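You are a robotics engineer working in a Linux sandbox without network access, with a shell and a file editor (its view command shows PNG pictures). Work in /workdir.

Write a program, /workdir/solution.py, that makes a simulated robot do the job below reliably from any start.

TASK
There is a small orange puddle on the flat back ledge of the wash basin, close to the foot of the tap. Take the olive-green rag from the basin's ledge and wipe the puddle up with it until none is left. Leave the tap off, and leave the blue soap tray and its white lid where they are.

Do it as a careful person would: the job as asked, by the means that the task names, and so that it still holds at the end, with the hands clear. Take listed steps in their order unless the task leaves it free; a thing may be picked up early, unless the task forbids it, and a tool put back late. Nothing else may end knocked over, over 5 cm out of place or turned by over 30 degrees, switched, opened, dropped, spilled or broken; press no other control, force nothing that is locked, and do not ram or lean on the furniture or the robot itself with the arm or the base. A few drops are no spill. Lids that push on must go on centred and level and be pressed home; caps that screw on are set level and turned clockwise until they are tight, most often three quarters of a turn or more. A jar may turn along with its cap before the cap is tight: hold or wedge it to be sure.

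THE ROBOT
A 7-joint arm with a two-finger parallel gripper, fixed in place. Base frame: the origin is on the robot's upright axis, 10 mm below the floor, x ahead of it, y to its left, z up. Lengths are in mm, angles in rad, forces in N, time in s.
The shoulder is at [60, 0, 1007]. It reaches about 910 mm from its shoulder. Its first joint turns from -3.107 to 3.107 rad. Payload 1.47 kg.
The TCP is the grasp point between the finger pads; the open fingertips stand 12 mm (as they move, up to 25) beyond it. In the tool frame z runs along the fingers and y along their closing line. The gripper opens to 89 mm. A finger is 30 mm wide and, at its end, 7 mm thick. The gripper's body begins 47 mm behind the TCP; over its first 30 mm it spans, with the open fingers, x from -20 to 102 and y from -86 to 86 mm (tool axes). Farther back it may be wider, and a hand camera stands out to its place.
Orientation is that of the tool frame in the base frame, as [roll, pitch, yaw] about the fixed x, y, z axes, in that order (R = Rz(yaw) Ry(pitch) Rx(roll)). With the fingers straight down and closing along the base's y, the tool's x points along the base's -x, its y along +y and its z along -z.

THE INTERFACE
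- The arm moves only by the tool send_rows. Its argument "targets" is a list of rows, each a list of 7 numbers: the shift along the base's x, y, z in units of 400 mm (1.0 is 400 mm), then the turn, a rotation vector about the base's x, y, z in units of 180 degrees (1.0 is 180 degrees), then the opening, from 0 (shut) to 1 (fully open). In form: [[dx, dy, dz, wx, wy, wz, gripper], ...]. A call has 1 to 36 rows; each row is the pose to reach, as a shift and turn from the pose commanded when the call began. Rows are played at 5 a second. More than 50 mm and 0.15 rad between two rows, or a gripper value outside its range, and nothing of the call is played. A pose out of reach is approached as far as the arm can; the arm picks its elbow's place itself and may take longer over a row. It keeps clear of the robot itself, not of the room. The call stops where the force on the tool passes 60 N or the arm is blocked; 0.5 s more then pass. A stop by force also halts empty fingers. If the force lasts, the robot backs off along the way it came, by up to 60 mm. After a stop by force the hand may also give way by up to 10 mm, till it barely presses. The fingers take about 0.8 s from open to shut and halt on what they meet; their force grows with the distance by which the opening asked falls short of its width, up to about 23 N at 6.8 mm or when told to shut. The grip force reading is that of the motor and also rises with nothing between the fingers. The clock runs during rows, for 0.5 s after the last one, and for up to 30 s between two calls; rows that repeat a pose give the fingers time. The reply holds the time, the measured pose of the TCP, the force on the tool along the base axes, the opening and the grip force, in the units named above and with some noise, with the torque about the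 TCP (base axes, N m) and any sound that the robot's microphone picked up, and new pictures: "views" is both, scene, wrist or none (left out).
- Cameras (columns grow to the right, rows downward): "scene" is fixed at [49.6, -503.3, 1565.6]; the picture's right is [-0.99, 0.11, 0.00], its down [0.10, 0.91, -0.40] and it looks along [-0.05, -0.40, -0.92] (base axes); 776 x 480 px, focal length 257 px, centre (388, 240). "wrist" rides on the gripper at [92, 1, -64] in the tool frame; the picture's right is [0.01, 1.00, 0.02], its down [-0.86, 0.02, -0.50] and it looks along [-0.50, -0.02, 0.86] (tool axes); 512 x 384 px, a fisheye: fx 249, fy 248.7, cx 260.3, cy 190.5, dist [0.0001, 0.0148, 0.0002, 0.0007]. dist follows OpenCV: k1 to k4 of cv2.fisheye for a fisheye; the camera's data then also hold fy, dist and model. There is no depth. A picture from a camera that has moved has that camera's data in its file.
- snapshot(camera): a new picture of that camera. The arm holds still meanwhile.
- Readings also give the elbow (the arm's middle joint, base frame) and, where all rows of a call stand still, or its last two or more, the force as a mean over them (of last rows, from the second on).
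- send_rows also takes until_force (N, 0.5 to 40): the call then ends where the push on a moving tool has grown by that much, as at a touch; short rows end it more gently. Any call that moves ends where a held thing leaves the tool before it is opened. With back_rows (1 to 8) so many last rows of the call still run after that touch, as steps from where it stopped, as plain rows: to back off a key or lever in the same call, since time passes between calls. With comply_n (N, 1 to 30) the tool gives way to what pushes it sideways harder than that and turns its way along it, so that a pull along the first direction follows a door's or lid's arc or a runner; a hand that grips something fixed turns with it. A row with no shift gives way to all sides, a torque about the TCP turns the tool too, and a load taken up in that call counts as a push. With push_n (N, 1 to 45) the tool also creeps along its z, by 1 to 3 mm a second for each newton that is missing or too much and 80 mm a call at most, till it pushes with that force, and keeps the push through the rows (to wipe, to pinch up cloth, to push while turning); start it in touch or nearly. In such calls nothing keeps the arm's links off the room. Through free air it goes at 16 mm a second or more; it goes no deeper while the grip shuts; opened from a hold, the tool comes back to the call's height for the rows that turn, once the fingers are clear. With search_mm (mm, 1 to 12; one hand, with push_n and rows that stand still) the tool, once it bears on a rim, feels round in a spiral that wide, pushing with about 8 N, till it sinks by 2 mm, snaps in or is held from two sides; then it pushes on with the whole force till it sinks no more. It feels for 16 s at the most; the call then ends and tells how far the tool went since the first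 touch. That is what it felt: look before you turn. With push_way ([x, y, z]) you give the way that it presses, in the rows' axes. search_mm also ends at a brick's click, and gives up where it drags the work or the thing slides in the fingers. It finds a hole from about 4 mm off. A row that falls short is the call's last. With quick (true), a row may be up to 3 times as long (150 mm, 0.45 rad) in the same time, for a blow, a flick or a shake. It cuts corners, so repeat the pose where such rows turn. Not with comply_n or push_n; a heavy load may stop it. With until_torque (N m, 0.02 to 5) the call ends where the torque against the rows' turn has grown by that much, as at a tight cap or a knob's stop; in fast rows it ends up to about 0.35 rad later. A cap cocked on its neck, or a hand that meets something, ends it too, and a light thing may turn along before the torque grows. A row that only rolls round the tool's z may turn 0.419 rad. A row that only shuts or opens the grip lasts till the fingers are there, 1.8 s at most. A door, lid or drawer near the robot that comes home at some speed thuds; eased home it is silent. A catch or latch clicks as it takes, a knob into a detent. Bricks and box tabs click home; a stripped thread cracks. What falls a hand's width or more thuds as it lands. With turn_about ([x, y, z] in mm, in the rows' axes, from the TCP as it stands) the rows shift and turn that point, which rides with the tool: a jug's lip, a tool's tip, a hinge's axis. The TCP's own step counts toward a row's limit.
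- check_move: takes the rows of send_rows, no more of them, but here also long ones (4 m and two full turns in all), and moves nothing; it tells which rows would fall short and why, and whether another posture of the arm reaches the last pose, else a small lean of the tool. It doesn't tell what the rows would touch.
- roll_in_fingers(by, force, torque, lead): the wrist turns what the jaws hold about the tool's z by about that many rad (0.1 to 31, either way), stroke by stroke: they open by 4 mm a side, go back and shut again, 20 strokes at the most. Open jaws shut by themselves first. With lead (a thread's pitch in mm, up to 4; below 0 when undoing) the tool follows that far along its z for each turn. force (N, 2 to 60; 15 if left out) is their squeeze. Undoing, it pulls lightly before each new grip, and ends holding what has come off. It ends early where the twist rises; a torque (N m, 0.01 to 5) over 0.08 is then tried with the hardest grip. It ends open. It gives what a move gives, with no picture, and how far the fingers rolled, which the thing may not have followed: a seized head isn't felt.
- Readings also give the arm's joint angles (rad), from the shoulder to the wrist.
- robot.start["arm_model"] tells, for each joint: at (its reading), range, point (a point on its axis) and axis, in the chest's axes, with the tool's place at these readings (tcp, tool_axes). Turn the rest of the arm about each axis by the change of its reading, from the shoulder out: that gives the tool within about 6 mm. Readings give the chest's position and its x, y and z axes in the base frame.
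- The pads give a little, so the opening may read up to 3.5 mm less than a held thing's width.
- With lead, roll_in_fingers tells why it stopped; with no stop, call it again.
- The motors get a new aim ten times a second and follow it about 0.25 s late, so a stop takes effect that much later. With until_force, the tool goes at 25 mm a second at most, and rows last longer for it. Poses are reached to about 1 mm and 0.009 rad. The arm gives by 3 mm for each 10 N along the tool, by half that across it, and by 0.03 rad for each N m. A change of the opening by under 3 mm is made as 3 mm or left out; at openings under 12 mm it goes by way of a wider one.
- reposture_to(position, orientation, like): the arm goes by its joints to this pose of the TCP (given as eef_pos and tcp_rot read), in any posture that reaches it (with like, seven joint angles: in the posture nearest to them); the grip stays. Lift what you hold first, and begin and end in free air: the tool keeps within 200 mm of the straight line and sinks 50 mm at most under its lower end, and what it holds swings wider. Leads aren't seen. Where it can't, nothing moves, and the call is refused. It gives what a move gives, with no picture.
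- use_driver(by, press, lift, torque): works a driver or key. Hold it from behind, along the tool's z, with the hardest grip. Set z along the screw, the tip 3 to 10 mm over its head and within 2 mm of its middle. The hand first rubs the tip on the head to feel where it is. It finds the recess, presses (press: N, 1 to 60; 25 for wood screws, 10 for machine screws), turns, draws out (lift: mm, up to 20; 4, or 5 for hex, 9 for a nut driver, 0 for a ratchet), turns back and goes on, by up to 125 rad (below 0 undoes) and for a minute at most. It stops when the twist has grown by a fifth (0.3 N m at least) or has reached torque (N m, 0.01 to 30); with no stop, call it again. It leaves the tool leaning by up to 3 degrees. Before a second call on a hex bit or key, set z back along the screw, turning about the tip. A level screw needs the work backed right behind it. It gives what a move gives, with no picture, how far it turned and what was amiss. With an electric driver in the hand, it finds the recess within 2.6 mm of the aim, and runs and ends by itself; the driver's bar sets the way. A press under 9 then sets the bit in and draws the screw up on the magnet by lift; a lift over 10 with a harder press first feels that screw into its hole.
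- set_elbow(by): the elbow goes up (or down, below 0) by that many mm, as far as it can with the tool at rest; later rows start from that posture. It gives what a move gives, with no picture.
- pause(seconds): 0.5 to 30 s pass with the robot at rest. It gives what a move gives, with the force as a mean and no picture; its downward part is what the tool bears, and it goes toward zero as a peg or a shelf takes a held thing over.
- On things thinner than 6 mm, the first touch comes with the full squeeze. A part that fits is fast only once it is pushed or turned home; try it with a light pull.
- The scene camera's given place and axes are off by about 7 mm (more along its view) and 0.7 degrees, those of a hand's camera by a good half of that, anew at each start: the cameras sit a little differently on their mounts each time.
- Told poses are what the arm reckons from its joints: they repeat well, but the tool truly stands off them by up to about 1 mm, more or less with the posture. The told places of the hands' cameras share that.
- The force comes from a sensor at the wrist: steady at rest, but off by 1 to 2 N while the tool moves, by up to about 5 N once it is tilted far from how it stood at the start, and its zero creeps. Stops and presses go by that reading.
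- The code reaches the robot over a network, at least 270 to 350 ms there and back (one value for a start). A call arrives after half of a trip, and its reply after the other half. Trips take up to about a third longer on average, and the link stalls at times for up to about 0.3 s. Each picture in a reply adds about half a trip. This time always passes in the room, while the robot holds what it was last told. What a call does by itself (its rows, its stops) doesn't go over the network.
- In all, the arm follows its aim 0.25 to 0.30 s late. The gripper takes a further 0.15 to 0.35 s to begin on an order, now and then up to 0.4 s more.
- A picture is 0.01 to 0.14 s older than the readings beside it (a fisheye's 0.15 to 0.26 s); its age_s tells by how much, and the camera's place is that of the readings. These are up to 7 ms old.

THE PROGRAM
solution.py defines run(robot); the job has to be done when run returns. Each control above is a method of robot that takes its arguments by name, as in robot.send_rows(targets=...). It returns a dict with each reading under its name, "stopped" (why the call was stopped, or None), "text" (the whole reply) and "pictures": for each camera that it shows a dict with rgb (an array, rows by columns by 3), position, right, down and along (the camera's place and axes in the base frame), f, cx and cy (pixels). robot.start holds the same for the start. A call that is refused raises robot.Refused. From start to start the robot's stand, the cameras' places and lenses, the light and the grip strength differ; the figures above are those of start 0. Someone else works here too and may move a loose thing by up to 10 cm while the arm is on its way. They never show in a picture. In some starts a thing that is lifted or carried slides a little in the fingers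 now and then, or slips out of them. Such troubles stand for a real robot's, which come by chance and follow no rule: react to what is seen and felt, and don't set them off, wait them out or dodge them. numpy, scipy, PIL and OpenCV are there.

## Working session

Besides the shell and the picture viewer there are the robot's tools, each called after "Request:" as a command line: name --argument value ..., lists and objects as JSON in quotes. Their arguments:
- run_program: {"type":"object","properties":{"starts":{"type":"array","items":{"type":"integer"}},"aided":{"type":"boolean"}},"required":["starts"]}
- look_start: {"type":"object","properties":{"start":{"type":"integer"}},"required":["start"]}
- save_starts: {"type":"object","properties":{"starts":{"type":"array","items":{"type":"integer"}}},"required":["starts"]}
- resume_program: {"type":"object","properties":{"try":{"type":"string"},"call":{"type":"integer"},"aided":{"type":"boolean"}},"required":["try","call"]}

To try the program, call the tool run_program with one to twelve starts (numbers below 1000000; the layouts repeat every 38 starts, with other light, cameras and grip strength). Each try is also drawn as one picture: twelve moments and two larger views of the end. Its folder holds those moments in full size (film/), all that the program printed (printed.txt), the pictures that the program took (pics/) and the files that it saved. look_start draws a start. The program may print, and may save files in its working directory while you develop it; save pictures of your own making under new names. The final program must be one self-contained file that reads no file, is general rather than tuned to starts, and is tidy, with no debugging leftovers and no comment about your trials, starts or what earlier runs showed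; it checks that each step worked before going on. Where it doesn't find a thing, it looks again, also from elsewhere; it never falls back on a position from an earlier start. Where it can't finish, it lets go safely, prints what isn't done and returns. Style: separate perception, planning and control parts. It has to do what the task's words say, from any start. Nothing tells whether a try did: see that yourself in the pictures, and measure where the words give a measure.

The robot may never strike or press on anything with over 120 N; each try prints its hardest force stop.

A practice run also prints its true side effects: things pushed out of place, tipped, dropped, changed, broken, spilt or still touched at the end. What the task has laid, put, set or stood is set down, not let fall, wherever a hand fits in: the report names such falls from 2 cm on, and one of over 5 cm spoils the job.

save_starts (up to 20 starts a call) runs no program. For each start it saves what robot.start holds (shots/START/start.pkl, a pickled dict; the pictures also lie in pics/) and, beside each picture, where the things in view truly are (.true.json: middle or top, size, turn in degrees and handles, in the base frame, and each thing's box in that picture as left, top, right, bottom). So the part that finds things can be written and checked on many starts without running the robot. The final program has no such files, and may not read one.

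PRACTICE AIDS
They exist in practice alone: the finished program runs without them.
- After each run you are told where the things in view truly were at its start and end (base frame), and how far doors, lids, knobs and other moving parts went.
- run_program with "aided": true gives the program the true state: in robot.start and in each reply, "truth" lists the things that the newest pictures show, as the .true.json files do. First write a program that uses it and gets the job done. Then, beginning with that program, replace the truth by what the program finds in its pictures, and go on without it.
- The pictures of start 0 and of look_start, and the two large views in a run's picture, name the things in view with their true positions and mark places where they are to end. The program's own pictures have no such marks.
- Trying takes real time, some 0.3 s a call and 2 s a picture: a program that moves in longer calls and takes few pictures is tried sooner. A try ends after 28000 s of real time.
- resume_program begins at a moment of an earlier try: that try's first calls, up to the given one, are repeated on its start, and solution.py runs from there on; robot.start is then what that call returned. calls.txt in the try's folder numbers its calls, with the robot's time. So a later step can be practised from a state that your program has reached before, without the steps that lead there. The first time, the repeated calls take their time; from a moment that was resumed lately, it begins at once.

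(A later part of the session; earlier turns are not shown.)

View /workdir/dev/m.png

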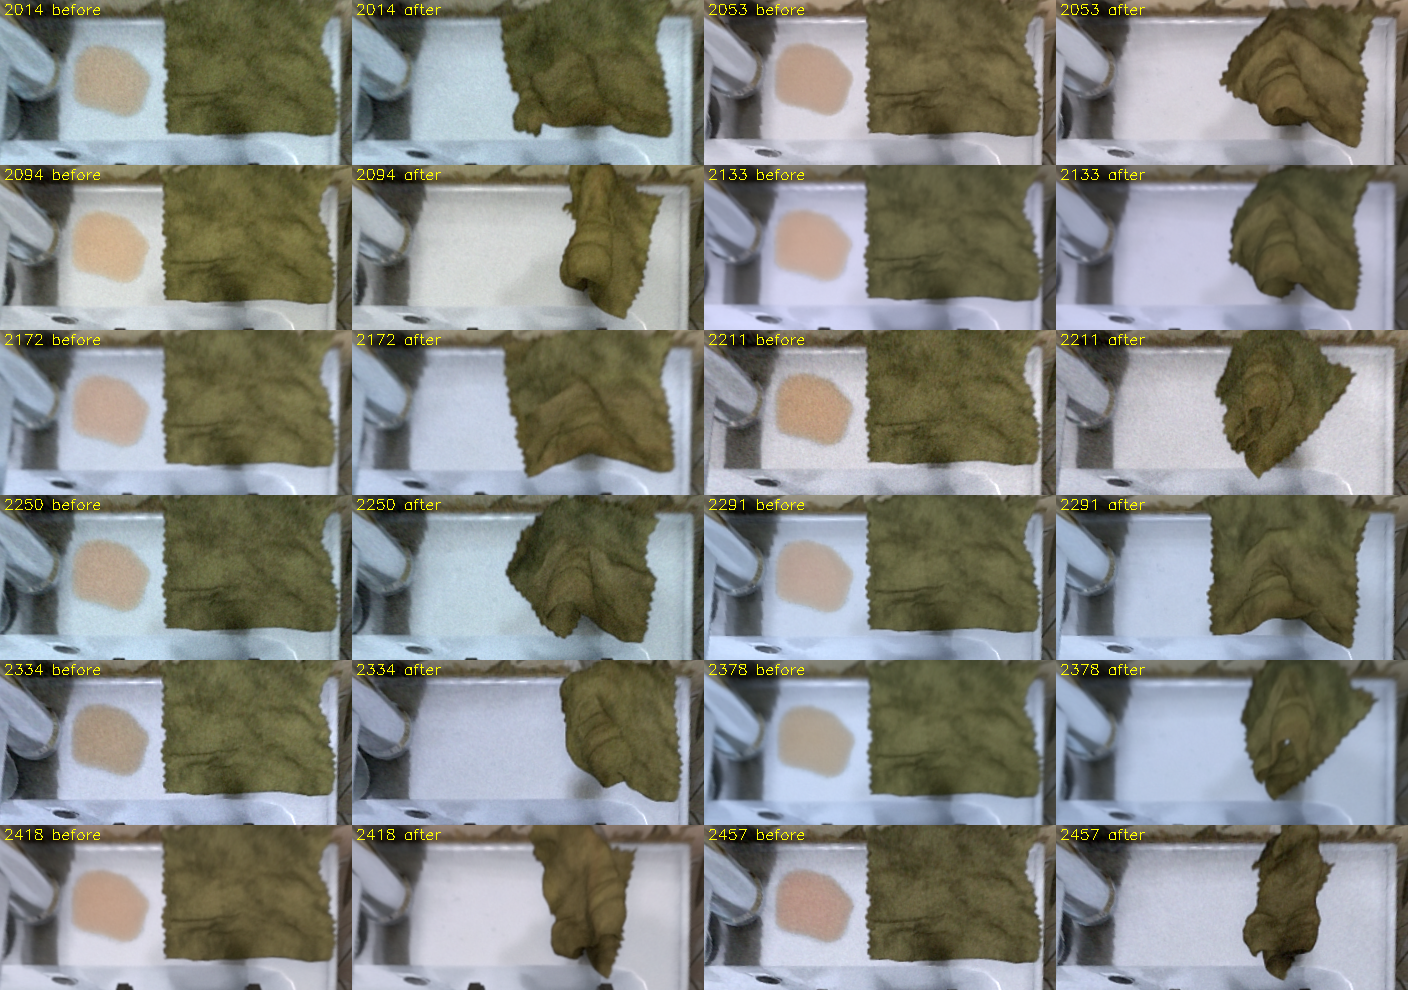

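View /workdir/dev/z.png

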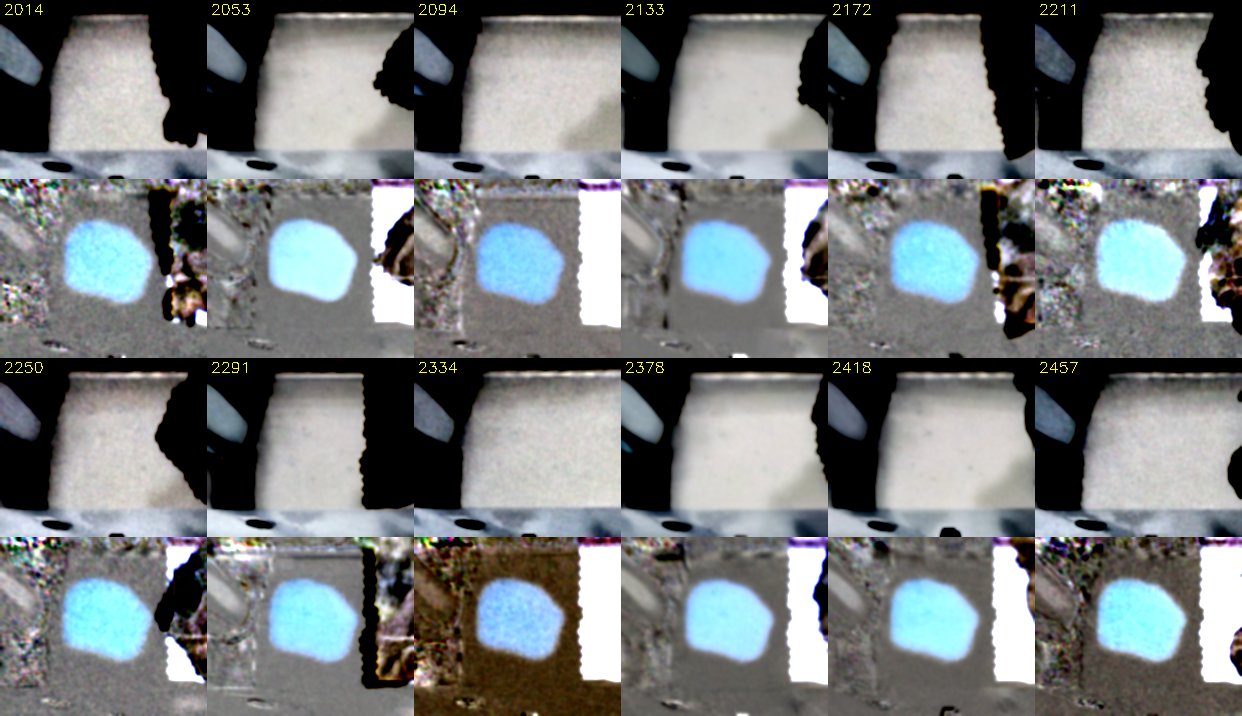

